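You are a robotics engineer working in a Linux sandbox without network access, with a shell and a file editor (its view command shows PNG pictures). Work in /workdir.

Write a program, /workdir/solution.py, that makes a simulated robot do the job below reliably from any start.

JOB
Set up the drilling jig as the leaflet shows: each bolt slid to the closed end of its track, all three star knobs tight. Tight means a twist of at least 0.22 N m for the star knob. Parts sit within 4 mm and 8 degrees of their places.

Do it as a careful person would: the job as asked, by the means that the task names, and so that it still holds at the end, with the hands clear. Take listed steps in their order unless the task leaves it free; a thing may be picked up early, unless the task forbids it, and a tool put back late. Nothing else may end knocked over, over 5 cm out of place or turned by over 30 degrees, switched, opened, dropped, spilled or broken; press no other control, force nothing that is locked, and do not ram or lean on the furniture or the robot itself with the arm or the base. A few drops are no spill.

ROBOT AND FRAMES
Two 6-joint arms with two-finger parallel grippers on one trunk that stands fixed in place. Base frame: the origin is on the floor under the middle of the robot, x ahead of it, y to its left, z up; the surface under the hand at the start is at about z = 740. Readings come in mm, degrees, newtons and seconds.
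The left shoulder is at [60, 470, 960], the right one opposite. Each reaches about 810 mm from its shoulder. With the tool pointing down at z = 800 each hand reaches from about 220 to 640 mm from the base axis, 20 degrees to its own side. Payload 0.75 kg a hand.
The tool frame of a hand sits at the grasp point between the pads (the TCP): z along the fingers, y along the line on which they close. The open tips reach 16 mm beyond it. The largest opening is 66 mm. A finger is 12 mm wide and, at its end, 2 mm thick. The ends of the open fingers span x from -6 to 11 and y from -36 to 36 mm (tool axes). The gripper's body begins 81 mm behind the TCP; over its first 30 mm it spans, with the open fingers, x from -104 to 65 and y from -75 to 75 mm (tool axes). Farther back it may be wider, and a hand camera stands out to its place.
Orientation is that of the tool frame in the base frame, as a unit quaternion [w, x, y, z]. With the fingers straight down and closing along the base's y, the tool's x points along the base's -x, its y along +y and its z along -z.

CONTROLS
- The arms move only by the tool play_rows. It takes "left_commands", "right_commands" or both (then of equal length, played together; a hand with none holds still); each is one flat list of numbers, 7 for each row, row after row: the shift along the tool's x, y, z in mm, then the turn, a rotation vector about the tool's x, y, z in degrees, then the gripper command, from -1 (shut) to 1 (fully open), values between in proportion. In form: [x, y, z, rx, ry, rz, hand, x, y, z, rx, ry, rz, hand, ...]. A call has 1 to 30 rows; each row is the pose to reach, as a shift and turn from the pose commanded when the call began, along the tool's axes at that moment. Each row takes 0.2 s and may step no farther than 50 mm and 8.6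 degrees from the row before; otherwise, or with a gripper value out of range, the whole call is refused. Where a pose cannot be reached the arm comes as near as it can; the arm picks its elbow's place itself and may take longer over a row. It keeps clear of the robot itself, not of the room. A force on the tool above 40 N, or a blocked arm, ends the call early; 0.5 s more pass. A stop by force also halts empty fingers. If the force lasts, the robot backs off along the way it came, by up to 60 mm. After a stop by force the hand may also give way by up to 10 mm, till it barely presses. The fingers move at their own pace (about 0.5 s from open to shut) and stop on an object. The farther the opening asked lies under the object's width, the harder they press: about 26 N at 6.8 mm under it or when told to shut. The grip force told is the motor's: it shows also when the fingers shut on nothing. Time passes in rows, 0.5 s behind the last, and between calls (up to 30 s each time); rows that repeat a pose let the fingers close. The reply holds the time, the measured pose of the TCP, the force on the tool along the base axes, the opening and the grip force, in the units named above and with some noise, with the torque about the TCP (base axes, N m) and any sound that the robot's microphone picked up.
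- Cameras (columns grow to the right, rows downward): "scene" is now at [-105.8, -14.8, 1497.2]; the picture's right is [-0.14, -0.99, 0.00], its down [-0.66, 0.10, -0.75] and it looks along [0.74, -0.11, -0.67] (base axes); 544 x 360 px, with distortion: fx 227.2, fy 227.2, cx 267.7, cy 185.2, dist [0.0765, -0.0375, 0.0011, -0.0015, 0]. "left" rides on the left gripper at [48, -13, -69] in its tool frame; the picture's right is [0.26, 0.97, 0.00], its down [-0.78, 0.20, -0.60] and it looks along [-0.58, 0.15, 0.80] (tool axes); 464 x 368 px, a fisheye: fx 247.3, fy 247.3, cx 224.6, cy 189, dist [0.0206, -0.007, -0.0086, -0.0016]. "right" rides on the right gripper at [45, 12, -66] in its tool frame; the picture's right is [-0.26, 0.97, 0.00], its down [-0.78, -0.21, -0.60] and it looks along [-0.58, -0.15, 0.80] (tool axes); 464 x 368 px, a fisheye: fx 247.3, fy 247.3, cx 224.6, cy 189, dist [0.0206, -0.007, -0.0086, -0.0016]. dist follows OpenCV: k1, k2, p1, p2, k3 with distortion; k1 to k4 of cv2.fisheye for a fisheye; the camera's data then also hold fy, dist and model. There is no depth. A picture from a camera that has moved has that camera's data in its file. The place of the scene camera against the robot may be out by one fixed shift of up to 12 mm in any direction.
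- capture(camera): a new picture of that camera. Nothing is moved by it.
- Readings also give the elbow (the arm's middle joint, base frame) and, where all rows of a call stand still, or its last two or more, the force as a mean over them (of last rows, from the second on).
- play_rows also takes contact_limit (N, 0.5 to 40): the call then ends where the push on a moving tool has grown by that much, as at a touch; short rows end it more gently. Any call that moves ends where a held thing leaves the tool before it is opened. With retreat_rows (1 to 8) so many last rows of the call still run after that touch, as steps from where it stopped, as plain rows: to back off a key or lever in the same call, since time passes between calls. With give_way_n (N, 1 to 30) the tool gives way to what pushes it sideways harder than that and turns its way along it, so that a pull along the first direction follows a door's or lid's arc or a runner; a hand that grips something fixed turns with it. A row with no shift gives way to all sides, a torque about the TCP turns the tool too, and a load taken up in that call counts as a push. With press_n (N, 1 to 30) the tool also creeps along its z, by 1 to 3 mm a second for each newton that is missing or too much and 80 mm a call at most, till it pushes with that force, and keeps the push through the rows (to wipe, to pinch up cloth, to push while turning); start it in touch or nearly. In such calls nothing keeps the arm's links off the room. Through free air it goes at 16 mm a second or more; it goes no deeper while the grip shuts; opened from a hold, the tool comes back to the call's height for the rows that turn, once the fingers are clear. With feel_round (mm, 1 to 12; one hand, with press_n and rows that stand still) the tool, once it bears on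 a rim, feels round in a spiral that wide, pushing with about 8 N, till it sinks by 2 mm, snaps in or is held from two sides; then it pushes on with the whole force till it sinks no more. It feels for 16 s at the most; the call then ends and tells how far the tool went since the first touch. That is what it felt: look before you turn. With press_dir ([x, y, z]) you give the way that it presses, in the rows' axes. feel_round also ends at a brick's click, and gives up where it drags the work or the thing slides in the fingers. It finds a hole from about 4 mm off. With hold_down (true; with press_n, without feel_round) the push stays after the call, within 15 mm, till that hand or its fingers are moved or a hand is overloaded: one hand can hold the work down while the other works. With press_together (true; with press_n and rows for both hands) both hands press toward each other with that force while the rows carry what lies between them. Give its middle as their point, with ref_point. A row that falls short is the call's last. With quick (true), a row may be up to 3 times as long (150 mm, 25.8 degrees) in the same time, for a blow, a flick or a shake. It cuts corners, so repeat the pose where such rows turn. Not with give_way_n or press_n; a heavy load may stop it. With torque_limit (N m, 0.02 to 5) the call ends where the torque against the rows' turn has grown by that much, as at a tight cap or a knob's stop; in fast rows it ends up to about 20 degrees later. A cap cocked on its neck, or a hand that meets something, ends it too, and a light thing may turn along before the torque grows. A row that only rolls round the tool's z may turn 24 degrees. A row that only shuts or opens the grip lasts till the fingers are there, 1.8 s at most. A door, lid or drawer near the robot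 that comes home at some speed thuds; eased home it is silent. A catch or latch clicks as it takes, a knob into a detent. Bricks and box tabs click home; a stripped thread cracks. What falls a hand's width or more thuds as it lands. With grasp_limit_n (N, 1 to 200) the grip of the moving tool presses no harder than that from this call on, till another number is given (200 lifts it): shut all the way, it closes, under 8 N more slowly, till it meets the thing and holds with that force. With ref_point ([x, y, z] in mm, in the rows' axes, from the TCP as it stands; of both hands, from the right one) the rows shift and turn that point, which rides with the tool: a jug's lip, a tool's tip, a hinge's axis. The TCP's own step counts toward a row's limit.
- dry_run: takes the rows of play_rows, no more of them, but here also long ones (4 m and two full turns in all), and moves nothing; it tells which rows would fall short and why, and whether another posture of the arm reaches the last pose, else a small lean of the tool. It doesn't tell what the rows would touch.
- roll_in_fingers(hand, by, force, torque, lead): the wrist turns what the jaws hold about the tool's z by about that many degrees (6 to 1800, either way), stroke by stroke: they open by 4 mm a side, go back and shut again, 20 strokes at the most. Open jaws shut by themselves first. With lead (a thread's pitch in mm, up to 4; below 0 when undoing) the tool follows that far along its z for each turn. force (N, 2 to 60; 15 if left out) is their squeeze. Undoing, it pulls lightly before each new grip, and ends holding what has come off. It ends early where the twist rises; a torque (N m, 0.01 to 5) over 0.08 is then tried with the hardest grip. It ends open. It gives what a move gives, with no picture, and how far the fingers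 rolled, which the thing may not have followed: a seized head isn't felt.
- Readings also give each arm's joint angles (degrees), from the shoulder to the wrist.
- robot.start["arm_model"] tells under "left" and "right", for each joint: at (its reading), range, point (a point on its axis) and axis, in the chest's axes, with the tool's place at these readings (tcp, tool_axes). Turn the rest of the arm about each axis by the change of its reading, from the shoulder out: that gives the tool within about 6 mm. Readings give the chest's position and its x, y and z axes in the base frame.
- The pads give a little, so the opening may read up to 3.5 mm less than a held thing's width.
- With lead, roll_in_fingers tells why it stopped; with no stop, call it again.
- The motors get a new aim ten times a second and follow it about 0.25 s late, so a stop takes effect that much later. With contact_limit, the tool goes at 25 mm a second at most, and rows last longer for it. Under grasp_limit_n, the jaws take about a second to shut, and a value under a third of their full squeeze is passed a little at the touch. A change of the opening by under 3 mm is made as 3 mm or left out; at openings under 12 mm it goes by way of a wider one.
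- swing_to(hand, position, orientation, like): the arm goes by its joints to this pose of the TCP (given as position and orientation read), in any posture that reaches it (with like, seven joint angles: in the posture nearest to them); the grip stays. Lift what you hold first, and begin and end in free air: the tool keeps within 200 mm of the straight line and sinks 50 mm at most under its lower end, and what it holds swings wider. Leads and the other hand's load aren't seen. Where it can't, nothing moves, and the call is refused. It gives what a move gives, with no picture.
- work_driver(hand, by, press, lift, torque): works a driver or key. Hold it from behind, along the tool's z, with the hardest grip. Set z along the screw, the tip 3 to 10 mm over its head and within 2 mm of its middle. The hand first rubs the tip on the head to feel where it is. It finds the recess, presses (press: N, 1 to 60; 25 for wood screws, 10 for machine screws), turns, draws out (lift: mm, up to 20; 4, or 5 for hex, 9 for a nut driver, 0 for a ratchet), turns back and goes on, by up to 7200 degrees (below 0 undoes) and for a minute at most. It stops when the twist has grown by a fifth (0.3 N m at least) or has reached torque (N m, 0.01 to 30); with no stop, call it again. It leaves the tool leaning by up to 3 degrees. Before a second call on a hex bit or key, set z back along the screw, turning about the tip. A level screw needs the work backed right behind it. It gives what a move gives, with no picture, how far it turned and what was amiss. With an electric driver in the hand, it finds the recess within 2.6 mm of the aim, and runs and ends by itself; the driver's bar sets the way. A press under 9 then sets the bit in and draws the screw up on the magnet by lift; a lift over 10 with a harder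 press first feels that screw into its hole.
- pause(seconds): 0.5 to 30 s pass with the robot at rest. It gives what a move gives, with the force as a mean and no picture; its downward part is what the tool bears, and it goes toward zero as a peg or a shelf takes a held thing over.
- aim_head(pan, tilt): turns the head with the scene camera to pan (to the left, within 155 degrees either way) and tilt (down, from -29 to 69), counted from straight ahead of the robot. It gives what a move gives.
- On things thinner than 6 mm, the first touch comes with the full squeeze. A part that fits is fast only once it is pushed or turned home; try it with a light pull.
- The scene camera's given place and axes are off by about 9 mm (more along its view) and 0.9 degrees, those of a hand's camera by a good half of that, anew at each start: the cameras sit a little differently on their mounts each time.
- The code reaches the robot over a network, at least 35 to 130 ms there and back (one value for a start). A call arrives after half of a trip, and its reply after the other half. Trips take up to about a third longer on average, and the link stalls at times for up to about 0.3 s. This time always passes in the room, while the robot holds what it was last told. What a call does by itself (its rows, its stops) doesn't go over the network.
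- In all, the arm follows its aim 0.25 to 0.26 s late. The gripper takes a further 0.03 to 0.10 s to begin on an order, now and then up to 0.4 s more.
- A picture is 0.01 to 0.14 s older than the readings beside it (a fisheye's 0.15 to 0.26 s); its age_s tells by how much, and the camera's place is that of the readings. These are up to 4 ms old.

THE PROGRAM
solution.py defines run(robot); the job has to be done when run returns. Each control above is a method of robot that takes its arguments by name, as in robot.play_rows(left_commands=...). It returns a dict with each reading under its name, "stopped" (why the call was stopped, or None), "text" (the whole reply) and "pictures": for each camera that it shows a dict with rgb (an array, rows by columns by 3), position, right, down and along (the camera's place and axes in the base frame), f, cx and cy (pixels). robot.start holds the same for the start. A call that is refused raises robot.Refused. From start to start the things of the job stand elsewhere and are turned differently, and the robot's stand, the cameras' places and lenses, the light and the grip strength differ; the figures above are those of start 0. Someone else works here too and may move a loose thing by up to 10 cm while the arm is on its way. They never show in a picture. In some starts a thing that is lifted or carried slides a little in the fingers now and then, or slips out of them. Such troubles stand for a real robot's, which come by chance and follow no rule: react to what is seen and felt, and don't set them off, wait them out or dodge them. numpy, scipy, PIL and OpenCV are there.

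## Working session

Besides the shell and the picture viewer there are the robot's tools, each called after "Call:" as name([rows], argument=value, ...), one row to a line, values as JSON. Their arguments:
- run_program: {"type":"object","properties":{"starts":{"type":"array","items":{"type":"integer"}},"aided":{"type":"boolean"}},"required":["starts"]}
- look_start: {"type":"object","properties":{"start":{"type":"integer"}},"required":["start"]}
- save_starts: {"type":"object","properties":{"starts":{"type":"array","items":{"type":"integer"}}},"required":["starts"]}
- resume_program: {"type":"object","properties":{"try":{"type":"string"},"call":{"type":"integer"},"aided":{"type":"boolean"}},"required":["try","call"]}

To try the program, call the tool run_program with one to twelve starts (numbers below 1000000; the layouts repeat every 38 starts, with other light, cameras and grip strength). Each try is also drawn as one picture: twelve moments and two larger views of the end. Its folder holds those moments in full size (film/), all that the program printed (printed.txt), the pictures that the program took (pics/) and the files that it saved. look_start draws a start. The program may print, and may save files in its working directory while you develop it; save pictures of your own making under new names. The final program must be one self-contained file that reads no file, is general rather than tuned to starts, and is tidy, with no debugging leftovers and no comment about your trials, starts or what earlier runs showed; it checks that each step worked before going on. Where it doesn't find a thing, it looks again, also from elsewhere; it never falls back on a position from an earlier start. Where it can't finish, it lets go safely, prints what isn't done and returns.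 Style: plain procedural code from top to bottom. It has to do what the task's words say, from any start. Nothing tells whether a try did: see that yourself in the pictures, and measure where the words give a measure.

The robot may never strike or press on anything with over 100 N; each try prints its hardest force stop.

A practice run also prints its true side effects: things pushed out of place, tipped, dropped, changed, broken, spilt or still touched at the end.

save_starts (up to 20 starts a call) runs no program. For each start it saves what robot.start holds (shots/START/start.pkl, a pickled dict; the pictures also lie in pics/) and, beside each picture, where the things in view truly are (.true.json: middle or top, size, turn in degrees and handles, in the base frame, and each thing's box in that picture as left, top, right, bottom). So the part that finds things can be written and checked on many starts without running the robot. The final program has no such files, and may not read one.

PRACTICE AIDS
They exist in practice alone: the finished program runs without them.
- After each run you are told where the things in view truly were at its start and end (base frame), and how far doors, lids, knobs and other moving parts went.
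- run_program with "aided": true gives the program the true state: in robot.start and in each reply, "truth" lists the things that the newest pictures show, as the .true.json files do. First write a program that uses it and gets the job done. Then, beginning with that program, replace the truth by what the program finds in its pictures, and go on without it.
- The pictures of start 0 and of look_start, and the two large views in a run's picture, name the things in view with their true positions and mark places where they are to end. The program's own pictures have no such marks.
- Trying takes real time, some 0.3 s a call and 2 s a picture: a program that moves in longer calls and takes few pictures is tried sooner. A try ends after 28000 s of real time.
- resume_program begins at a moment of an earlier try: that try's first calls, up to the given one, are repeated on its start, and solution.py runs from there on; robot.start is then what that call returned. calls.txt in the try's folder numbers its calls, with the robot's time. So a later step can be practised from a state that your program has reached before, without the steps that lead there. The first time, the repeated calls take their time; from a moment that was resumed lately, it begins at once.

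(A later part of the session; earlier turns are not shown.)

```bash
cd /workdir; cat src/j_fitting.py
```

```text
# ---------------------------------------------------------------- fitting the parts

PECKS = [(0, 0, 0), (0, 0, 0), (0, -1.4, 0), (-1.4, 0, 0), (0, 1.4, 0), (1.4, 0, 0), (0, 0, 0.6), (0, 0, -0.6),
         (0, 0, 0), (-1.5, -1.5, 0), (1.5, -1.5, 0), (-1.5, 1.5, 0), (1.5, 1.5, 0)]
WIGGLE = np.r_[np.c_[circle(3, 8), np.tile([1, 1, -1, -1], 2)], np.zeros((1, 3))]


def see_jig(cell, view):
    """The pose of the base as one close view has it, and as the fence and the stop imply it once they are on."""
    jig = dict.fromkeys(('base', 'fence', 'stop'), see_base(cell, view))
    fence, stop = fitted(cell, 'fence'), fitted(cell, 'stop')
    if fence:
        spread, reaches = [1.2, 1.5, 0.4, 0.2, 0.2, 0.7], (5, 3, 2, 2)
        jig['base'] = refine([view], BASE, jig['base'], spread, reaches, screens=screens_of(cell))['pose']
        expected = jig['fence'] @ inv(cell['base']) @ fence['pose']
        fit = refine([view], KINDS['fence'], expected, spread, reaches, screens=screens_of(cell, fence))
        jig['fence'] = jig['stop'] = fit['pose'] @ inv(SEATS['fence'])
        say('   fence', gap(jig['base'] @ SEATS['fence'], fit['pose']), fit['match']); overlay(view, 'fence', fit['pose'])
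    if stop:
        fit = refine([view], KINDS['stop'], jig['fence'] @ SEATS['stop'], [3, 1, 0.8, 0.5, 0.5, 2], (10, 7, 5, 3, 2, 2),
                     screens=screens_of(cell, stop))
        if fit['match'] > 0.3:
            jig['stop'] = fit['pose'] @ inv(SEATS['stop'])
        say('   stop', gap(jig['fence'] @ SEATS['stop'], fit['pose']), fit['match']); overlay(view, 'stop', fit['pose'])
    return jig


def best_way(cell, arm, step):
    """The way of a step, with the held part turned to the twin that suits the arm and its camera best."""
    ways = step['way'] @ KINDS[step['kind']]['twins'][:, None]
    tools = cell['base'] @ ways @ arm['grip']
    cost = tool_costs(arm, tools, arm['span'] + 8, terrain(height_map(cell, others(cell)))).max(1)
    if not np.isfinite(cost.min()):
        raise Trouble(f"{step['name']} cannot be fitted as it is held")
    return ways[(cost + 2 * poor_view(ways[:, 0] @ arm['grip'], step['camera'])).argmin()]


def sight(cell, arm, step):
    """Look at the held part and the jig together; return the jig's pose as what bears the part implies it."""
    view = snap(arm)
    see_load(arm, view)
    slid = offset(arm['grip'], arm['hold'], (PAD_X, 0, 10))
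    if norm(slid[:3]) > 12 or norm(slid[3:]) > 14:
        raise Trouble(f"{step['name']} has slid in the fingers")
    jig = see_jig(cell, view)
    if step['on'] == 'stop' and jig['stop'] is jig['fence']:
        raise Trouble('the stop is not where it was')
    return jig[step['on']]


def sink(arm, goal, point, height, stride=2.5):
    """Lower the held part to a height over the goal, with a wiggle where it is held up; tell whether it got there."""
    wiggles = 0
    for _ in range(16):
        off = offset(tool(arm), goal, point)
        say('  sink', off, pressing(arm, point))
        if off[2] < height:
            return True
        if pressing(arm, point) < 1 + stride:
            trim(arm, goal, point, 2 * (height < 0 < off[2]) + (off[2] > 12))
            ease(arm, -min(stride, off[2] - height + 2) * UP)
        elif wiggles < 2:
            swivel(arm, point, WIGGLE)
            wiggles += 1
        else:
            break
    return False


def thread_on(cell, arm, step):
    """Lower the held part until it has passed the rim of its pocket or the tips of its bolts.

    Return the tool's pose at the seat, and the point of the tool that has to be lined up with it.
    """
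    seat = best_way(cell, arm, step)[-1]
    go(cell, arm, cell['base'] @ shift(z=step['rim'] + 22) @ seat @ arm['grip'], rest=2)
    jig, middle = sight(cell, arm, step), step['leads'].mean(0)
    for x, y, yaw in PECKS:
        rim = shift(*spot(seat, *middle) + 0.7 * step['lean']) @ flat(x, y, yaw, step['rim']) @ shift(*-spot(seat, *middle)) @ seat
        poise(arm, jig @ shift(z=5.5) @ rim @ arm['grip'], spot(inv(arm['grip']), *middle))
        jig = sight(cell, arm, step)
        goal, point = jig @ rim @ arm['grip'], spot(inv(arm['grip']), *middle)
        say(' hover', x, y, yaw, offset(tool(arm), goal, point))
        if norm(offset(tool(arm), goal, point)[:2]) < 3.5 and sink(arm, goal, point, -4.5):
            jig = sight(cell, arm, step)
            heights = apply(inv(jig @ rim) @ arm['load']['pose'], step['leads'])[:, 2]
            say(' leads', heights, gap(jig @ seat, arm['load']['pose']))
            if heights.max() < -1.8:
                return jig @ shift(*1.5 * step['lean']) @ seat @ arm['grip'], spot(inv(arm['grip']), *middle)
        ease(arm, (10 + pressing(arm, point)) * UP)
    raise Trouble(f"{step['name']} does not go on")


def lay_in(cell, arm, step):
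    """Lower the insert into its pocket, or the fence or the stop over the bolts."""
    for _ in range(3):
        goal, point = thread_on(cell, arm, step)
        sink(arm, goal, point, 2.2, 5)
        if offset(tool(arm), goal, point)[2] < 4.5:
            step['part'] = arm['load']
            let_go(arm, arm['span'] + 10, 'fitted')
            step['part']['pose'] = nearest_twin(step['kind'], cell['base'] @ step['seat'], step['part']['pose'])
            return
    raise Trouble(f"{step['name']} does not go down to its seat")


def see_fitted(cell, view, part, guesses, shifts, spread):
    """Find a fitted part among some guessed poses and shifts."""
    fit = search([view], KINDS[part['kind']], guesses, shifts, 1.2, spread, 4, (8, 6, 4, 3, 2, 2), screens_of(cell, part))
    overlay(view, part['kind'], fit['pose'])
    return fit


def give_up_on(cell, step, fit, reason):
    """Take a part that is not in its place for a loose or a lost one, so that the step is begun anew."""
    if fit['match'] > 0.5:
        step['part'].update(pose=fit['pose'], state='loose')
    else:
        lose(cell, step['part'])
    step['part'] = None
    raise Trouble(f"{step['name']} {reason}")


def base_under_fence(cell, view):
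    """The pose of the base from its own edges alone."""
    guess, shifts = see_base(cell, view), lattice(span(9, 1.5), span(9, 1.5), [0])
    poses = [guess @ turn('z', yaw) for yaw in span(4, 0.8)]
    return search([view], BASE, poses, shifts, 1.2, [4, 4, 0.8, 0.3, 0.3, 2], 4, (6, 4, 3, 2, 2), screens_of(cell))['pose']


def see_laid(cell, view, step):
    """Find the insert, the fence or the stop, wherever along the tracks it lies; return the fit and its pose on the seat."""
    part = step['part']
    for reach in (step['play'], 3)[:1 + (step['kind'] == 'fence')]:
        seat = (base_under_fence(cell, view) if step['kind'] == 'fence' else see_jig(cell, view)[step['on']]) @ step['seat']
        guess = seat if reach == step['play'] else seat @ inv(cell['base'] @ step['seat']) @ part['pose']
        poses = [guess @ turn('z', yaw) for yaw in span(min(reach / 4, 6), 0.75)]
        shifts = np.outer(np.arange(1.5, -reach, -1.5), seat[:3, :3] @ step['toward'])
        fit = see_fitted(cell, view, part, poses, shifts, step['spread'])
        lying = inv(seat) @ fit['pose']
        say(' laid', gap(np.eye(4), lying), fit['match'], shortfall(step, lying))
        beside = lying[:3, 3] - (lying[:3, 3] @ step['toward']) * step['toward']
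        fit['seated'] = fit['match'] > 0.3 and abs(beside[2]) < 3.5 and norm(beside[:2]) < 6 and tilt(lying) < 5
        if fit['seated']:
            part['pose'] = cell['base'] @ step['seat'] @ flat(*lying[:2, 3], heading(lying), 0)
    return fit, lying


def shortfall(step, lying):
    """How far a laid part keeps a bolt from the closed end of its track."""
    return ((step['leads'] - apply(lying, step['leads'])) @ step['toward']).max()


def inspect(cell, step):
    """See that a part lies flat on its seat, from several places if need be; return its shortfall."""
    eye, fits = None, []
    for _ in range(3):
        view = look_at(cell, centre(step['part']), 190, None, eye)[1]
        (fit, lying), eye = see_laid(cell, view, step), spot(view['eye'])
        if fit['seated']:
            return shortfall(step, lying)
        fits.append(fit)
    step['done'] = False
    give_up_on(cell, step, max(fits, key=merit), 'does not lie on its seat')


def draw_home(cell, step):
    """Take the weight of the fence or the stop, and carry it along with its bolts to the closed end."""
    part, model, arms = step['part'], KINDS[step['kind']], [cell[side] for side in SIDES]
    land = terrain(height_map(cell, others(cell, part)))
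    costs = np.array([grip_costs(arm, step['kind'], part['pose'], land) + fitting_costs(arm, step, cell['base'], land) for arm in arms])
    a, _, k = np.unravel_index(costs.argmin(), costs.shape)
    if not np.isfinite(costs.min()):
        raise Trouble(f"{step['name']} cannot be reached")
    arm, grip, width = arms[a], model['grips'][k], model['widths'][k]
    arm['opening'] = spread_for(width)
    go(cell, arm, reachable(arm, part['pose'] @ grip @ shift(z=-48)), rest=2)
    fit, lying = see_laid(cell, snap(arm), step)
    if fit['seated'] and close_on(arm, fit['pose'] @ grip, width):
        point, start = spot(inv(grip), *step['leads'].mean(0)), tool(arm)
        for _ in range(8):
            if offset(tool(arm), start, point)[2] < 1:
                ease(arm, 1.3 * UP)
        goal = fit['pose'] @ inv(lying) @ shift(*2.5 * step['toward']) @ inv(fit['pose']) @ start
        say(' draw', offset(tool(arm), goal, point), pressing(arm, point))
        glide(arm, goal @ inv(start) @ aimed(arm), step=2, rest=1, free=False)
        trim(arm, goal, point, 2)
        say(' drawn', offset(tool(arm), goal, point), pressing(arm, point))
        lower(arm, goal, point, 0.3)
        part['pose'] = cell['base'] @ step['seat']
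    let_go(arm, spread_for(width))


def check_seat(cell, step):
    """Make sure that a laid part is on its seat, with its bolts at the closed ends."""
    for attempt in range(5):
        if inspect(cell, step) < 1.8 + 0.3 * attempt:
            return
        draw_home(cell, step)
    raise Trouble(f"{step['name']} does not reach the closed end")


# ---------------------------------------------------------------- the bolts

NOSE, LIGHT_GRIP, TIPPED = shift(y=11), 2.5, 8.5
SHAKE = np.array([[1 / 3, 0.8, 2], [2 / 3, 0, -2], [1, -0.8, 2], [1, 0, -2], [1, 0, 0]])


def see_standing(cell, arm, guess, reach, angle):
    """Find a bolt that stands on the base, within some reach and angle of a guess."""
    view = snap(arm)
    base = see_base(cell, view)
    pose = base @ flat(*spot(inv(base) @ guess, z=20)[:2], heading(inv(base) @ guess), BASE_TOP)
    poses = [pose @ turn('z', yaw) for yaw in span(angle, angle / 5)]
    fit = search([view], KINDS['bolt'], poses, lattice(span(reach, 1), span(reach, 1), [0]), 1.2,
                 [2, 2, 0.1, 1, 0.5, angle / 2], 4, (6, 4, 3, 2, 2))
    say(' stood', gap(pose, fit['pose']), fit['match'], 'w', arm['width']); overlay(view, 'bolt', fit['pose'])
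    return fit['pose'] if fit['match'] > 0.25 else pose


def stand_up(cell, arm, step):
    """Stand the held bolt on the base and grip it anew: it is then upright, its head has been seen, and the base tells its height."""
    stand, bolt = step['way'][0], arm['load']
    go(cell, arm, shift(z=18) @ cell['base'] @ stand @ arm['grip'], rest=2)
    view = snap(arm)
    see_load(arm, view)
    goal = see_base(cell, view) @ stand @ arm['grip']
    glide(arm, shift(z=4) @ goal, step=6, rest=1)
    lower(arm, goal, spot(inv(arm['grip'])), -7)
    relieve(arm)
    bolt.update(pose=tool(arm) @ inv(arm['grip']), state='loose')
    arm['load'] = None
    set_fingers(arm, 44)
    bolt['pose'] = see_standing(cell, arm, bolt['pose'], 4, 25)
    glide(arm, bolt['pose'] @ arm['hold'], step=4, rest=1)
    trim(arm, bolt['pose'] @ arm['hold'], (PAD_X, 0, 10), 2)
    set_fingers(arm, 0)
    if not holding(arm):
        raise Trouble('the bolt has fallen over')
    arm['load'], bolt['state'] = bolt, 'held'
    bolt['pose'] = see_standing(cell, arm, bolt['pose'], 2, 1)
    arm['grip'] = inv(bolt['pose']) @ tool(arm)


def nose_at(gate, pose, arm):
    """How far the front of the held bolt's head is beside, inside and above a track's mouth, and how it is turned."""
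    return gap(gate, pose @ inv(arm['grip']) @ NOSE)[[0, 1, 2, 5]]


def jog(arm, gate, way, side, ahead, yaw):
    """Move the lightly held bolt a little along the mouth's axes, by the arm and by the wrist, and shake it."""
    moves = SHAKE[:, :1] * [side, ahead, yaw] + np.insert(SHAKE[:, 1:], 1, 0, 1)
    feed(arm, spot(inv(arm['grip']) @ NOSE), gate[:3, :3] @ way, moves @ turn('z', heading(gate))[:3, :3].T, grasp_limit_n=LIGHT_GRIP)


def feed_in(arm, gate, until, level):
    """Lean the head on the end of its track, let it down until it slips in, and follow it with the wrist.

    The base may slide rather than hold the head up, so above a level the head is let down in any case.
    """
    depth, halts = -99, 0
    log = []
    for _ in range(24):
        before = depth
        _, depth, height, _ = nose_at(gate, tool(arm), arm)
        side, aim, _, yaw = nose_at(gate, slack(arm), arm)
        log.append('%.1f/%.1f(%.1f,%.1f)' % (depth, height, aim - depth, arm['width']))
        descend = height > level or (2 < before and depth < min(before + 0.6, 5) and height > -2)
        halts = halts + 1 if depth < before + 0.3 and not descend else 0
        if depth > until or halts > 3 or arm['width'] > TIPPED:
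            break
        ahead = min(depth + 2.6, 6 if height > level + 0.7 else 99) - aim
        jog(arm, gate, -UP * descend * np.clip(0.5 + (height - level) / 5, 0.5, 1.2), -0.7 * side, ahead, -yaw)
    say(' FEED', *log)


def follow_on(arm, gate):
    """Carry the bolt some way along its track once the head is in."""
    log = []
    for _ in range(8):
        _, depth, height, _ = nose_at(gate, tool(arm), arm)
        side, aim, _, yaw = nose_at(gate, slack(arm), arm)
        log.append('%.1f/%.1f(%.1f,%.1f)' % (depth, height, aim - depth, arm['width']))
        if depth > 25 or arm['width'] > TIPPED:
            break
        jog(arm, gate, [0, np.clip(5 + depth - aim, 0, 5), -np.clip(height, -1, 1) / 2], -0.7 * side, 0, -yaw)
    say(' FOLLOW', *log)


def see_mouth(cell, arm, step):
    return see_jig(cell, snap(arm))[step['on']] @ step['way'][-1] @ NOSE


def work_in(cell, arm, step, gate, level):
    """Feed the bolt in, with a look now and then at how far it has really got; tell whether it is in."""
    depth = 0
    for _ in range(6):
        if depth < 9.5:
            feed_in(arm, gate, 11.5 + depth / 6, level)
        else:
            follow_on(arm, gate)
        gate = see_mouth(cell, arm, step)
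        _, depth, height, _ = nose_at(gate, tool(arm), arm)
        say(' NOSE', nose_at(gate, tool(arm), arm))
        depth, level = depth - 1.3 * max(arm['width'] - 7.2, 0), min(height - 0.7, level)
        if depth > 19 or arm['width'] > TIPPED or (depth < 9.5 and height < -1.7):
            break
    return depth > 14 and abs(height) < 5.5


def back_out(cell, arm, step):
    """Draw the bolt out of the mouth again; tell whether it came free."""
    gate = cell['base'] @ step['way'][-1] @ NOSE
    for _ in range(3):
        for _ in range(8):
            depth = nose_at(gate, tool(arm), arm)[1]
            side, aim, _, yaw = nose_at(gate, slack(arm), arm)
            if depth < -4:
                break
            jog(arm, gate, [0, -np.clip(6 + aim - depth, 0, 6), 0], -0.7 * side, 0, -yaw)
        gate = see_mouth(cell, arm, step)
        say(' BACK', nose_at(gate, tool(arm), arm))
        if nose_at(gate, tool(arm), arm)[1] < -1:
            set_fingers(arm, 0)
            return holding(arm)
    return False


def enter_track(cell, arm, step):
    """Slip a bolt's head into the open end of its track."""
    twin = inv(step['way'][0]) @ best_way(cell, arm, step)[0]
    arm.update(grip=twin @ arm['grip'], hold=twin @ arm['hold'])
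    for level in (0.3, -0.3, 0.8, 0, -0.6, 0.5):
        stand_up(cell, arm, step)
        gate, carry = cell['base'] @ step['way'][-1] @ NOSE, turn('x', -1.5) @ inv(NOSE) @ arm['grip']
        point = spot(inv(carry))
        go(cell, arm, gate @ shift(0, -4, 19) @ carry)
        poise(arm, gate @ shift(0, -4, 8) @ carry, point)
        gate = see_mouth(cell, arm, step)
        trim(arm, gate @ shift(y=-2) @ carry, point)
        lower(arm, gate @ carry, point, level + 3)
        trim(arm, gate @ shift(y=0.5) @ carry, point, 1)
        try:
            inside = work_in(cell, arm, step, gate, level)
        except Trouble:
            inside = False
        if inside or not back_out(cell, arm, step):
            step['part'] = arm['load']
            let_go(arm, 24, 'fitted')
            return
    raise Trouble(f"{step['name']} does not enter its track")


def find_in_track(cell, arm, step):
    """See how far a bolt in its track is from the closed end, looking from elsewhere too if it does not show at once."""
    seat, bolt, view = step['seat'], step['part'], snap(arm)
    guess, track = spot(inv(cell['base'] @ seat) @ bolt['pose'])[1], np.arange(2, 8 - step['length'], -3)
    for next_look in (guess, track[-1], track.mean(), None):
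        jig = see_jig(cell, view)[step['on']]
        screens = screens_of(cell, bolt) + [planes @ inv(cell['base']) for planes in BASE['solids']]
        for places, needed in ((track[np.abs(track - guess) < 10], 0.22), (track, 0.38)):
            fit = max((refine([view], KINDS['bolt'], jig @ seat @ shift(y=y), [0.7, 2, 0.7, 2.5, 1, 1], (5, 3, 2, 2), screens=screens)
                       for y in places), key=lambda fit: fit['across'][1])
            say(' in track', gap(jig @ seat, fit['pose']), fit['across'][1]); overlay(view, 'bolt', fit['pose'])
            if fit['across'][1] > needed:
                y = spot(inv(jig @ seat) @ fit['pose'])[1]
                bolt['pose'] = cell['base'] @ seat @ shift(y=y)
                return -y
        if next_look is not None:
            view = look_at(cell, spot(cell['base'] @ seat, 0, next_look, 20), 170, arm, spot(view['eye']))[1]
    give_up_on(cell, step, {'match': 0}, 'is not in its track')


def push_home(cell, step):
    """Push a bolt along its track, low on its shank and with the inside of one finger, so that it cannot bind."""
    seat, bolt = step['seat'], step['part']
    left = norm(spot(bolt['pose']) - spot(cell['base'] @ seat))
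    land = terrain(height_map(cell, others(cell, bolt)))
    costs = np.array([pushing_costs(cell[side], step, cell['base'], left + 8, land) for side in SIDES])
    costs += [[0.5 * (norm(spot(tool(cell[side])) - spot(bolt['pose'])) > 150)] for side in SIDES]
    a, k = np.unravel_index(costs.argmin(), costs.shape)
    say('push', a, costs.min(), 180 - tilt(PUSHES[k]))
    if not np.isfinite(costs[a, k]):
        raise Trouble(f"{step['name']} cannot be reached")
    arm = cell[list(SIDES)[a]]

    def at(to_go, height=0):
        return jig @ seat @ shift(0, -to_go, height) @ PUSHES[k]

    for attempt in range(5):
        jig, arm['opening'] = cell['base'], PUSH_OPENING
        go(cell, arm, at(left + 10, 38), rest=2)
        left = find_in_track(cell, arm, step)
        if left < 1.2 + 0.35 * attempt:
            return
        jig, arm['opening'] = cell['base'], PUSH_OPENING
        if norm(spot(tool(arm)) - spot(at(left + 10, 38))) > 15:
            go(cell, arm, at(left + 10, 38), rest=2)
            jig = see_jig(cell, snap(arm))[step['on']]
        poise(arm, at(left + 9, 0.5), (0, 0, 16))
        for to_go in np.linspace(left, 4, 2 + int(left / 45)):
            glide(arm, at(to_go), step=7, rest=1)
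        jig = see_jig(cell, snap(arm))[step['on']]
        for to_go in (0, -2, -3):
            trim(arm, at(to_go), (0, 0, 16), 1)
        glide(arm, at(8, 2), step=8)
        bolt['pose'], left = cell['base'] @ seat, 0
    raise Trouble(f"{step['name']} does not reach the end of its track")


# ---------------------------------------------------------------- the knobs

ROLL_LIMIT, TWIST, KNOB_OPENING = 166.0, 0.33, 56.0
KNOB_HOLD = shift(z=KNOB_HEIGHT + 1) @ DOWN


def start_knob(cell, arm, step):
    """Set a knob on its bolt and, pressing lightly, turn it as far as the wrist goes, so that the thread takes."""
    goal, point = thread_on(cell, arm, step)
    ease(arm, -np.clip(offset(aimed(arm), goal, point)[2] - 4.5, 0, 4) * UP)
    say(' pressing', offset(tool(arm), goal, point), pressing(arm, point), arm['q'][5])
    roll(arm, ROLL_LIMIT)
    step['part'] = arm['load']
    step['part'].update(pose=tool(arm) @ inv(arm['grip']), state='fitted')
    arm['load'] = None
    set_fingers(arm, KNOB_OPENING)
    face_jig(cell, arm)
    fit, _, height = see_knob(cell, snap(arm), step, 10)
    if fit['on bolt'] and height < 2:
        give_up_on(cell, step, fit, 'has missed its bolt')


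def see_knob(cell, view, step, reach):
    """Look for a knob on its bolt, within some reach of the track's end; return the fit, the seat and the height over it."""
    jig = see_jig(cell, view)
    seat = jig[step['on']] @ step['seat']
    guesses = [seat @ shift(z=z) @ turn('z', yaw) for z in (0, 3.5, 7) for yaw in range(0, 60, 6)]
    shifts = np.outer(np.arange(0, -reach, -2), seat[:3, :3] @ step['toward'])
    fit = see_fitted(cell, view, step['part'], guesses, shifts, belief(seat, (0, 0, 30), [2, 2, 3, 1.5, 1.5, 8]))
    off = gap(seat, fit['pose'])
    say(' knob', off, fit['match'], gap(jig[step['track']] @ step['seat'], fit['pose'])[:2])
    fit['on bolt'] = fit['match'] > 0.3 and abs(np.cross(off[:3], step['toward'])[2]) < 6 and off[2] < 11
    if fit['on bolt']:
        step['part']['pose'] = fit['pose']
    return fit, jig[step['track']] @ step['seat'], off[2]


def face_jig(cell, arm):
    """Turn the hand so that its camera looks toward the middle of the jig."""
    turns = np.arange(-ROLL_LIMIT, ROLL_LIMIT, 10)
    tools = inv(cell['base']) @ tool(arm) @ np.array([turn('z', angle - arm['q'][5]) for angle in turns])
    roll(arm, turns[(turns / 1000 - tools[:, :2, 0] @ unit(tools[0, :2, 3])).argmin()])


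def return_to_knob(cell, step):
    """See whether a knob sits on its bolt, and bring an open hand over it."""
    eye = None
    for second_look in (False, True):
        view = look_at(cell, spot(cell['base'] @ step['seat'], z=25), 170, None, eye)[1]
        fit, eye = see_knob(cell, view, step, 40)[0], spot(view['eye'])
        if fit['on bolt']:
            break
        if second_look:
            give_up_on(cell, step, fit, 'is not on its bolt')
    holds = flat(*spot(fit['pose'])[:2], 0, spot(step['seat'])[2] + TABLE) @ KINDS['knob']['twins'] @ KNOB_HOLD
    arm = min((cell[side] for side in SIDES), key=lambda arm: strain(arm, holds).min())
    if not np.isfinite(strain(arm, holds).min()):
        raise Trouble(f"{step['name']} cannot be reached")
    arm['opening'] = KNOB_OPENING
    go(cell, arm, shift(z=25) @ holds[strain(arm, holds).argmin()], rest=2)
    return arm


def grip_knob(cell, arm, step, seat, pull, way):
    """Wind the wrist back against a way of turning and grip the knob, drawing it some way toward the closed end.

    Return the twist that the wrist shows when it turns freely.
    """
    pose = step['part']['pose']
    axis = spot(pose, z=30) + pull * cell['base'][:3, :3] @ step['toward']
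    holds = flat(*axis[:2], heading(pose), seat[2, 3] + 1) @ KINDS['knob']['twins'] @ KNOB_HOLD
    angles = joints_for(arm, holds)[:, 5]
    first = np.where(np.abs(angles) < ROLL_LIMIT, -way * angles, -999).argmax()
    idle = abs(roll(arm, angles[first]))
    for limit in (4, 7, 8):
        if norm(offset(tool(arm), holds[first], (0, 0, 8)) * [1, 1, 1, 2, 2, 0]) > limit:
            glide(arm, holds[first], step=6, rest=1)
    trim(arm, holds[first], (0, 0, 8), 2)
    say('  hold', offset(tool(arm), holds[first], (0, 0, 8)), 'pull', pull, 'idle', idle)
    set_fingers(arm, 0)
    if arm['width'] < 30:
        raise Trouble(f"{step['name']} is not between the fingers")
    return idle


def hand_over_knob(cell, step):
    """The open hand that stands over a knob; one is brought there if need be."""
    hold = spot(step['part']['pose'] @ KNOB_HOLD)
    near = [cell[side] for side in SIDES if norm(spot(tool(cell[side])) - hold) < 15]
    return near[0] if near else return_to_knob(cell, step)


def watch_knob(cell, arm, step):
    """Look at the knob under the hand; return its seat, its height over that, and its distance from the closed end."""
    knob = step['part']
    face_jig(cell, arm)
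    fit, seat, height = see_knob(cell, snap(arm), step, 7 + norm((spot(knob['pose']) - spot(cell['base'] @ step['seat']))[:2]))
    if not fit['on bolt']:
        raise Trouble(f"{step['name']} is not seen under the hand")
    return seat, height, (spot(seat) - spot(knob['pose'])) @ cell['base'][:3, :3] @ step['toward']


def undo(cell, step, strokes, angle):
    """Turn a knob back by some strokes."""
    arm = hand_over_knob(cell, step)
    for _ in range(strokes):
        grip_knob(cell, arm, step, watch_knob(cell, arm, step)[0], 0, -1)
        roll(arm, max(arm['q'][5] - angle, -ROLL_LIMIT))
        set_fingers(arm, KNOB_OPENING)
    return arm


def screw_down(cell, step):
    """Turn a knob stroke by stroke until it is tight, drawing its bolt toward the closed end all the while.

    Return the hand, and how far the knob is from that end.
    """
    arm, tight, idle = hand_over_knob(cell, step), False, []
    for _ in range(14):
        seat, height, to_go = watch_knob(cell, arm, step)
        if tight and height < 3:
            return arm, to_go
        if cell['base'][0, 3] < cell['edge'] + 45:
            raise Trouble('the base has come too near the edge')
        idle.append(grip_knob(cell, arm, step, seat, np.clip(to_go + 0.7, 0.7, 3.5 if step['on'] == 'stop' else 1.5), 1))
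        twist = roll(arm, ROLL_LIMIT - 25, 21 if height > 2 else 13, torque_limit=0.18) - np.median(idle)
        say('  stroke', arm['q'][5], twist, arm['width'], 'to go', to_go)
        for k in range(9 * bool(arm['reply']['stopped'])):
            twist = roll(arm, min(arm['aim'][5] + 4, ROLL_LIMIT + 4), rest=2) - np.median(idle)
            say('  twist', arm['q'][5], twist, arm['width'])
            if twist > TWIST + 0.05 or (k > 2 and twist < 0.1):
                break
        tight = twist > TWIST
        set_fingers(arm, KNOB_OPENING)
    raise Trouble(f"{step['name']} does not get tight")


def tighten(cell, step):
    """Get a knob tight. Where it has clamped its part short of the closed end, undo it and put that right."""
    for attempt in range(4):
        arm, to_go = screw_down(cell, step)
        say(' tight', to_go)
        if step['on'] == 'stop' and to_go > 2.2 + 0.8 * attempt:
            undo(cell, step, 1, 150)
            continue
        let_go(arm, KNOB_OPENING)
        if step['on'] == 'stop' or step['clamps'] is None or inspect(cell, step['clamps']) < 2.4 + 0.6 * attempt:
            return
        let_go(undo(cell, step, 4, 270), KNOB_OPENING)
        check_seat(cell, step['clamps'])
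    raise Trouble(f"{step['name']} does not hold at the closed end")
```

```bash
cd /workdir; sed -n '74,136p;338,446p' runs/041_start77/notes.txt | cut -c1-210 | grep -v checkpoint
```

```text
[185 305s]  base [-0.7  1.   0.6 -0.2  0.4 -0.4] 0.86 [8.8 8.5]
[185 305s]  in track [ 0.  -0.1  0.  -0.6  0.   0. ] 0.32
[185 305s]    true insert [ 20 -42  20] 0 0; bolt [-100   67   38] 0 0;
[185 305s] STEP the second bolt
[185 305s] take bolt left cost 0.6 grip 3 lean 0.4 to None
[187 311s]  loose bolt True [454.4 384.9 768.4] moved [-0.2 -1.   0.  -0.4  0.1  0.7] m 0.51 tilt 0.08
[191 316s]  took True w 6.1
[193 321s]  load bolt w 6.1 moved [-8.8  0.3  9.2  0.  23.9 -0.8] m 0.32
[193 321s]  base [ 3.7  1.5  0.7  0.3 -0.4 -0.1] 0.64 [8.7 1.9]
[199 328s]  base [-0.4 -0.2 -0.1 -0.5 -0.7 -0. ] 0.74 [7.5 7.2]
[199 328s]  stood [-4.3  0.1  0.1  0.  -0.  -7.6] 0.15 w 44.2
[203 333s] PRINT Trouble: the bolt has fallen over
[208 347s]  base [-2.  -2.3 -0.3  0.  -0.1  0.2] 0.82 [7.6 8.7]
[208 347s] STEP the first bolt
[208 347s] push 0 0.51 2.0
[211 357s]  base [-1.   1.3  0.6 -0.1  0.3 -0.1] 0.84 [8.8 8.2]
[211 357s]  in track [-0.   0.1 -0.  -0.8 -0.  -0. ] 0.26
[211 357s]    true insert [ 20 -42  20] 0 0; bolt [-100   67   38] 0 0; bolt [ 99 -59  31] 23 94;
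[211 357s] STEP the second bolt
[211 357s] take bolt left cost 0.59 grip 3 lean 0.81 to None
[213 361s]  loose bolt False [306.3 -12.8 787.9] moved [-0.  0.  0. -0.  0.  0.] m 0.51 tilt 0.81
[215 366s]  loose bolt False [306.3 -12.8 787.9] moved [-0.  0.  0. -0.  0.  0.] m 0.51 tilt 0.81
[215 366s] PRINT Trouble: a bolt is not where it was
[217 369s]  base [ 1.1 -2.1  0.8 -0.4  0.1 -0. ] 0.85 [8.1 8.9]
[225 380s] parts fe 0.65 kn 0.71 kn 0.71 kn 0.63 bo 0.64 bo 0.54 st 0.70 in 0.81 bo 0.38
[225 380s] STEP the first bolt
[225 380s] push 0 0.51 2.0
[227 385s]  base [-1.1  1.8  0.8 -0.2  0.3  0. ] 0.85 [8.7 8.6]
[227 385s]  in track [ 0.  -0.3  0.  -0.5  0.1  0. ] 0.27
[227 385s]    true insert [ 20 -42  20] 0 0; bolt [-100   67   38] 0 0; bolt [ 99 -59  31] 23 94;
[227 385s] STEP the second bolt
[227 385s] take bolt left cost 0.62 grip 3 lean 1.36 to None
[229 392s]  loose bolt True [589.8 322.8 769.1] moved [-0.6 -2.4 -1.7 -1.2  0.3  1.2] m 0.55 tilt 0.1
[233 398s]  took True w 6.1
[235 403s]  load bolt w 6.1 moved [-6.8 -0.2  2.5 -0.1 16.   1.2] m 0.29
[235 403s]  base [ 3.6  1.6  0.9  0.2 -0.4 -0. ] 0.62 [8.4 2.2]
[243 410s]  base [-0.3 -0.3 -0.2 -0.4 -0.7  0. ] 0.81 [8.4 7.5]
[243 410s]  stood [ 1.8 -0.4 -0.   0.5  0.1  2.5] 0.65 w 44.2
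[248 414s]  base [-0.   0.7  1.2  0.2 -0.4 -0. ] 0.51 [8.6 2. ]
[248 414s]  stood [ 1.7  0.2 -0.  -0.1 -0.   0.4] 0.44 w 6.1
[248 414s]  yerr -0.32 tilt 0 at [ 4.4 -0.1 10.9] lean 0.74 elbow 64.68 head -7.02
[253 421s]  base [-0.1 -1.3  0.5 -0.1 -0.4  0.1] 0.78 [8.3 8.4]
[271 443s]  FEED -0.8/2.2(2.1,6.1) 1.5/1.8(-0.1,7.1) 3.1/0.7(0.8,7.1) 3.6/-0.1(1.3,7.1) 4.0/-0.1(1.5,7.1) 5.2/-0.2(0.9,7.1) 6.7/-0.2(0.8,7.1) 8.9/0.0(0.1,7.1) 11.1/0.1(0.7,7.1) 12.4/0.3(1.0,7.1)
[272 443s]  base [-0.2  0.   0.4 -0.1 -0.4  0.1] 0.62 [8.4 4.2]
[272 443s]  NOSE [-0.3 11.8  0.4 -0.7]
[275 448s]  FOLLOW 11.8/0.4(0.6,7.1) 17.9/0.7(0.9,7.1) 22.4/0.8(2.4,7.1) 25.2/0.8(1.3,7.1)
[276 448s]  base [ 0.3  0.6  0.1  0.  -0.7 -0.1] 0.66 [8.  5.6]
[276 448s]  NOSE [-0.6 24.4  0.8 -0.5]
[278 452s] push 0 3.4 24.08
[280 454s]  base [ 0.1  0.2  0.7  0.1 -0.6 -0.1] 0.74 [7.  7.2]
[280 454s]  in track [  -0.  -154.1    0.     0.2   -0.1    0. ] 0.47
[289 468s]  base [-1.1  0.3  1.5  0.1 -0.3  0. ] 0.81 [8.1 7.2]
[295 474s]  base [ 0.3 -0.1  1.   0.1 -0.5  0.1] 0.82 [8.3 7.4]
[295 474s]  in track [-0.1  1.8  0.   0.2 -0.1 -0. ] 0.31
[295 474s]    true insert [ 20 -42  20] 0 0; bolt [-100   67   38] 0 0; bolt [ 75 120   5] -167 93; bolt [99 69 38] 0 0;
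[562 908s] STEP the third bolt
[562 908s] take bolt right cost 12.42 grip 73 lean 3.98 to (array([ 422.5, -200.3,  755.4]), 94)
[566 922s]  loose bolt True [302.6  15.4 774.6] moved [ -7.9  -9.2   9.3 -45.7  55.4  70.1] m 0.35 tilt 101.0
[566 922s]  took False w 27.5
[566 922s] take bolt right cost 14.9 grip 92 lean 9.0 to (array([ 376.4, -165. ,  760.5]), 101)
[568 927s]  loose bolt True [310.3  16.2 773.8] moved [-5.1 -2.  -6.3 -0.   2.9 -0.6] m 0.36 tilt 100.99
[573 935s]  took False w 27.9
[573 935s] take bolt right cost 14.9 grip 91 lean 9.01 to (array([ 376.4, -165. ,  760.5]), 101)
[576 943s]  loose bolt True [315.   11.8 773.2] moved [ 1.4 -1.8 -5.8 -0.   2.4 -0.5] m 0.22 tilt 100.99
[583 951s]  took False w 27.9
[583 951s] take bolt right cost 14.97 grip 90 lean 10.99 to (array([ 376.4, -165. ,  760.5]), 101)
[586 959s]  loose bolt True [314.   12.9 774.5] moved [ 0.1  1.6  1.1  0.  -2.2  0.5] m 0.3 tilt 100.99
[593 968s]  took False w 27.9
[593 968s] take bolt right cost 15.2 grip 89 lean 10.99 to (array([ 376.4, -165. ,  760.5]), 101)
[596 976s]  loose bolt True [312.3  12.2 775.4] moved [ 1.9  1.1  1.2 -0.  -1.6  0.3] m 0.21 tilt 100.99
[602 984s]  took False w 27.9
[602 984s] PRINT Trouble: the bolt could not be taken
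[608 1001s]  base [ 2.8 -1.3  0.9 -0.2  0.1  1.1] 0.81 [8.8 7.8]
[608 1001s]    fence [-0.6  0.8 -0.   0.  -0.  -0.2] 0.68
[616 1012s] parts fe 0.75 kn 0.81 kn 0.82 kn 0.63 bo 0.64 bo 0.55 st 0.70 in 0.81 bo 0.41
[616 1012s] STEP the third bolt
[616 1012s] take bolt left cost 13.48 grip 73 lean 1.66 to (array([495.5, 370.3, 755.4]), 94)
[618 1017s]  loose bolt True [366.8 205.5 771.1] moved [-2.  -0.  -0.9 -1.6  3.4  1.6] m 0.44 tilt 93.48
[623 1024s]  took False w 27.9
[623 1024s] take bolt left cost 13.8 grip 71 lean 18.48 to (array([495.5, 370.3, 755.4]), 94)
[625 1027s]  loose bolt True [367.3 205.1 771.8] moved [-0.8 -0.2  0.5 -0.   0.  -0. ] m 0.31 tilt 93.52
[631 1036s]  took False w 27.9
[631 1036s] take bolt left cost 14.01 grip 75 lean 16.48 to (array([495.5, 370.3, 755.4]), 94)
[633 1039s]  loose bolt True [365.1 205.8 772.8] moved [-0.8 -0.1 -2.3  0.1 -0.  -0. ] m 0.33 tilt 93.5
[639 1047s]  took False w 27.9
[639 1047s] take bolt left cost 14.34 grip 76 lean 16.5 to (array([495.5, 370.3, 755.4]), 94)
[642 1055s]  loose bolt True [366.6 210.4 785.5] moved [  7.3   4.7  20.  -71.9 -71.8  67.6] m 0.34 tilt 0.06
[642 1055s]  took False w 27.9
[642 1055s] take bolt left cost 4.61 grip 5 lean 19.95 to None
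[644 1060s]  loose bolt True [359.9 218.  771.2] moved [-15.7   9.6   6.9   0.8  93.4  -0.7] m 0.21 tilt 93.5
[644 1060s]  took False w 27.9
[644 1060s] take bolt left cost 11.47 grip 68 lean 38.5 to (array([499., 390., 749.]), 0)
[646 1064s]  loose bolt True [373.8 215.1 769.9] moved [-0.2  6.1 23.7 91.  -0.1  5.5] m 0.25 tilt 93.43
[646 1064s]  took False w 27.9
[646 1064s] take bolt left cost 14.62 grip 76 lean 16.57 to (array([495.5, 370.3, 755.4]), 94)
[648 1069s]  loose bolt True [372.3 210.8 770.2] moved [-0.4 -5.2  0.5 -1.7  0.1 -0.1] m 0.23 tilt 93.5
[654 1078s]  took False w 27.9
[654 1078s] PRINT Trouble: the bolt could not be taken
[660 1098s]  base [-0.4  0.1  0.1 -0.  -0.1 -0. ] 0.74 [7.9 7.1]
[660 1098s]    fence [-0.9  1.1  0.1  0.   0.1 -0.3] 0.68
[669 1115s] parts fe 0.75 kn 0.81 kn 0.82 kn 0.63 bo 0.64 bo 0.55 st 0.70 in 0.81 bo 0.23
[669 1115s] STEP the third bolt
[669 1115s] take bolt right cost 8.75 grip 66 lean 44.89 to (array([ 419., -220.,  749.]), 0)
[672 1129s]  loose bolt True [351.5 201.7 771.1] moved [ -0.8   6.6 -13.6  16.1   0.6   1.2] m 0.23 tilt 93.48
[672 1129s]  took False w 27.9
[672 1129s] take bolt right cost 11.46 grip 64 lean 51.48 to (array([ 419., -220.,  749.]), 0)
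[674 1134s]  loose bolt True [353.4 195.4 769.9] moved [  -0.7  -12.7   31.6 -113.6   -0.    -6.9] m 0.22 tilt 93.42
[674 1134s]  took False w 27.9
[674 1134s] take bolt left cost 13.73 grip 73 lean 3.42 to (array([384.3, 172.8, 772.4]), 94)
[678 1146s]  loose bolt True [358.9 207.4 772. ] moved [ -4.9  14.7   2.1  -2.3   9.6 -89.2] m 0.28 tilt 100.98
[678 1146s]  took False w 27.9
[678 1146s] take bolt left cost 16.92 grip 91 lean 9.02 to (array([381.6, 175. , 777.5]), 101)
[680 1148s]  loose bolt False [358.9 207.4 772. ] moved [ 0.  0. -0.  0. -0. -0.] m 0.28 tilt 100.98
[682 1153s]  loose bolt True [371.9 205.4 772.9] moved [-5.4 -3.3 12.6  0.   7.4  1.4] m 0.42 tilt 100.98
[688 1164s]  took False w 27.9
[688 1164s] take bolt left cost 16.95 grip 89 lean 10.98 to (array([381.6, 175. , 777.5]), 101)
[690 1166s]  loose bolt True [371.4 203.2 773.5] moved [ 4.  -0.8  0.6 -0.  -5.2 -1. ] m 0.45 tilt 101.0
[696 1174s]  took False w 27.9
[696 1174s] take bolt left cost 17.49 grip 92 lean 9.0 to (array([381.6, 175. , 777.5]), 101)
[698 1181s]  loose bolt True [378.3 202.2 774.1] moved [-2.7 -1.9  6.5  0.   2.9  0.5] m 0.31 tilt 100.99
[703 1188s]  took False w 27.9
[703 1188s] take bolt left cost 18.91 grip 91 lean 9.01 to (array([381.6, 175. , 777.5]), 101)
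[706 1196s]  loose bolt True [364.9 206.8 771.3] moved [  3.    8.  -13.1   8.5   3.3 -90.2] m 0.34 tilt 93.47
[706 1196s]  took False w 27.9
[706 1196s] take bolt left cost 13.73 grip 73 lean 3.47 to (array([384.3, 172.8, 772.4]), 94)
[708 1199s]  loose bolt True [364.8 205.8 771.7] moved [ 0.4  0.7  0.3 -0.8 -0.1  0. ] m 0.38 tilt 93.52
[713 1206s]  took False w 27.9
[713 1206s] PRINT Trouble: the bolt could not be taken
[717 1211s]  base [ 0.2 -0.3  0.8 -0.2  0.1 -0.1] 0.81 [8.7 7.8]
[717 1211s]    fence [-0.6  0.8 -0.   0.   0.  -0.2] 0.69
[725 1221s] parts fe 0.75 kn 0.81 kn 0.82 kn 0.63 bo 0.64 bo 0.55 st 0.70 in 0.81 bo 0.32
[725 1221s] STEP the third bolt
[725 1221s] take bolt left cost 11.78 grip 84 lean 44.89 to (array([499., 390., 749.]), 0)
[727 1230s]  loose bolt True [322.5 136.4 773.5] moved [-1.3  0.7 -0.4  1.1 -0.9 -0. ] m 0.28 tilt 101.01
[732 1238s]  took False w 27.9
[732 1238s] take bolt left cost 11.93 grip 82 lean 53.01 to (array([499., 390., 749.]), 0)
[734 1240s]  loose bolt True [322.8 137.9 772.1] moved [ 1.  -1.1  1.6 -0.  -1.6  0.3] m 0.39 tilt 101.01
[739 1247s]  took False w 27.9
[739 1247s] take bolt left cost 13.84 grip 84 lean 46.01 to (array([499., 390., 749.]), 0)
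[741 1249s]  loose bolt True [324.2 138.5 772.2] moved [-1.9  0.3  1.2 -0.   2.7 -0.5] m 0.35 tilt 101.0
[746 1257s]  took False w 27.9
[746 1257s] take bolt left cost 13.94 grip 82 lean 53.0 to (array([499., 390., 749.]), 0)
[748 1259s]  loose bolt True [323.6 140.2 771.6] moved [ 2.4 -0.3  1.5  0.  -3.3  0.7] m 0.37 tilt 101.03
[753 1266s]  took False w 27.9
[753 1266s] PRINT Trouble: the bolt could not be taken
[758 1279s]  base [ 0.2  0.5  0.1 -0.  -0.1  0.1] 0.77 [8.3 7.3]
[758 1279s]    fence [-0.9  1.1  0.1  0.   0.  -0.3] 0.71
[767 1296s] parts fe 0.75 kn 0.81 kn 0.82 kn 0.63 bo 0.64 bo 0.55 st 0.70 in 0.81 bo 0.23
[767 1296s] STEP the third bolt
[767 1296s] take bolt right cost 15.61 grip 89 lean 11.45 to (array([ 366.4, -135. ,  760.5]), 101)
[770 1308s]  loose bolt False [506.8 -93.  747.9] moved [ 0.  0. -0.  0.  0.  0.] m 0.23 tilt 101.43
[772 1313s]  loose bolt False [506.8 -93.  747.9] moved [ 0.  0. -0.  0.  0.  0.] m 0.23 tilt 101.43
[772 1313s] PRINT Trouble: a bolt is not where it was
[776 1323s]  base [ 0.  -0.5  0.9 -0.3  0.2 -0. ] 0.82 [8.8 7.9]
[776 1323s]    fence [-0.5  0.9 -0.   0.  -0.  -0.2] 0.72
[785 1339s] parts fe 0.75 kn 0.81 kn 0.82 kn 0.63 bo 0.64 bo 0.55 st 0.70 in 0.81 bo 0.60
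[785 1339s] STEP the third bolt
[785 1339s] PRINT Trouble: no bolt can be brought to its place
[788 1348s]  base [ 0.1  0.3  1.  -0.3  0.1 -0. ] 0.81 [8.8 7.8]
```

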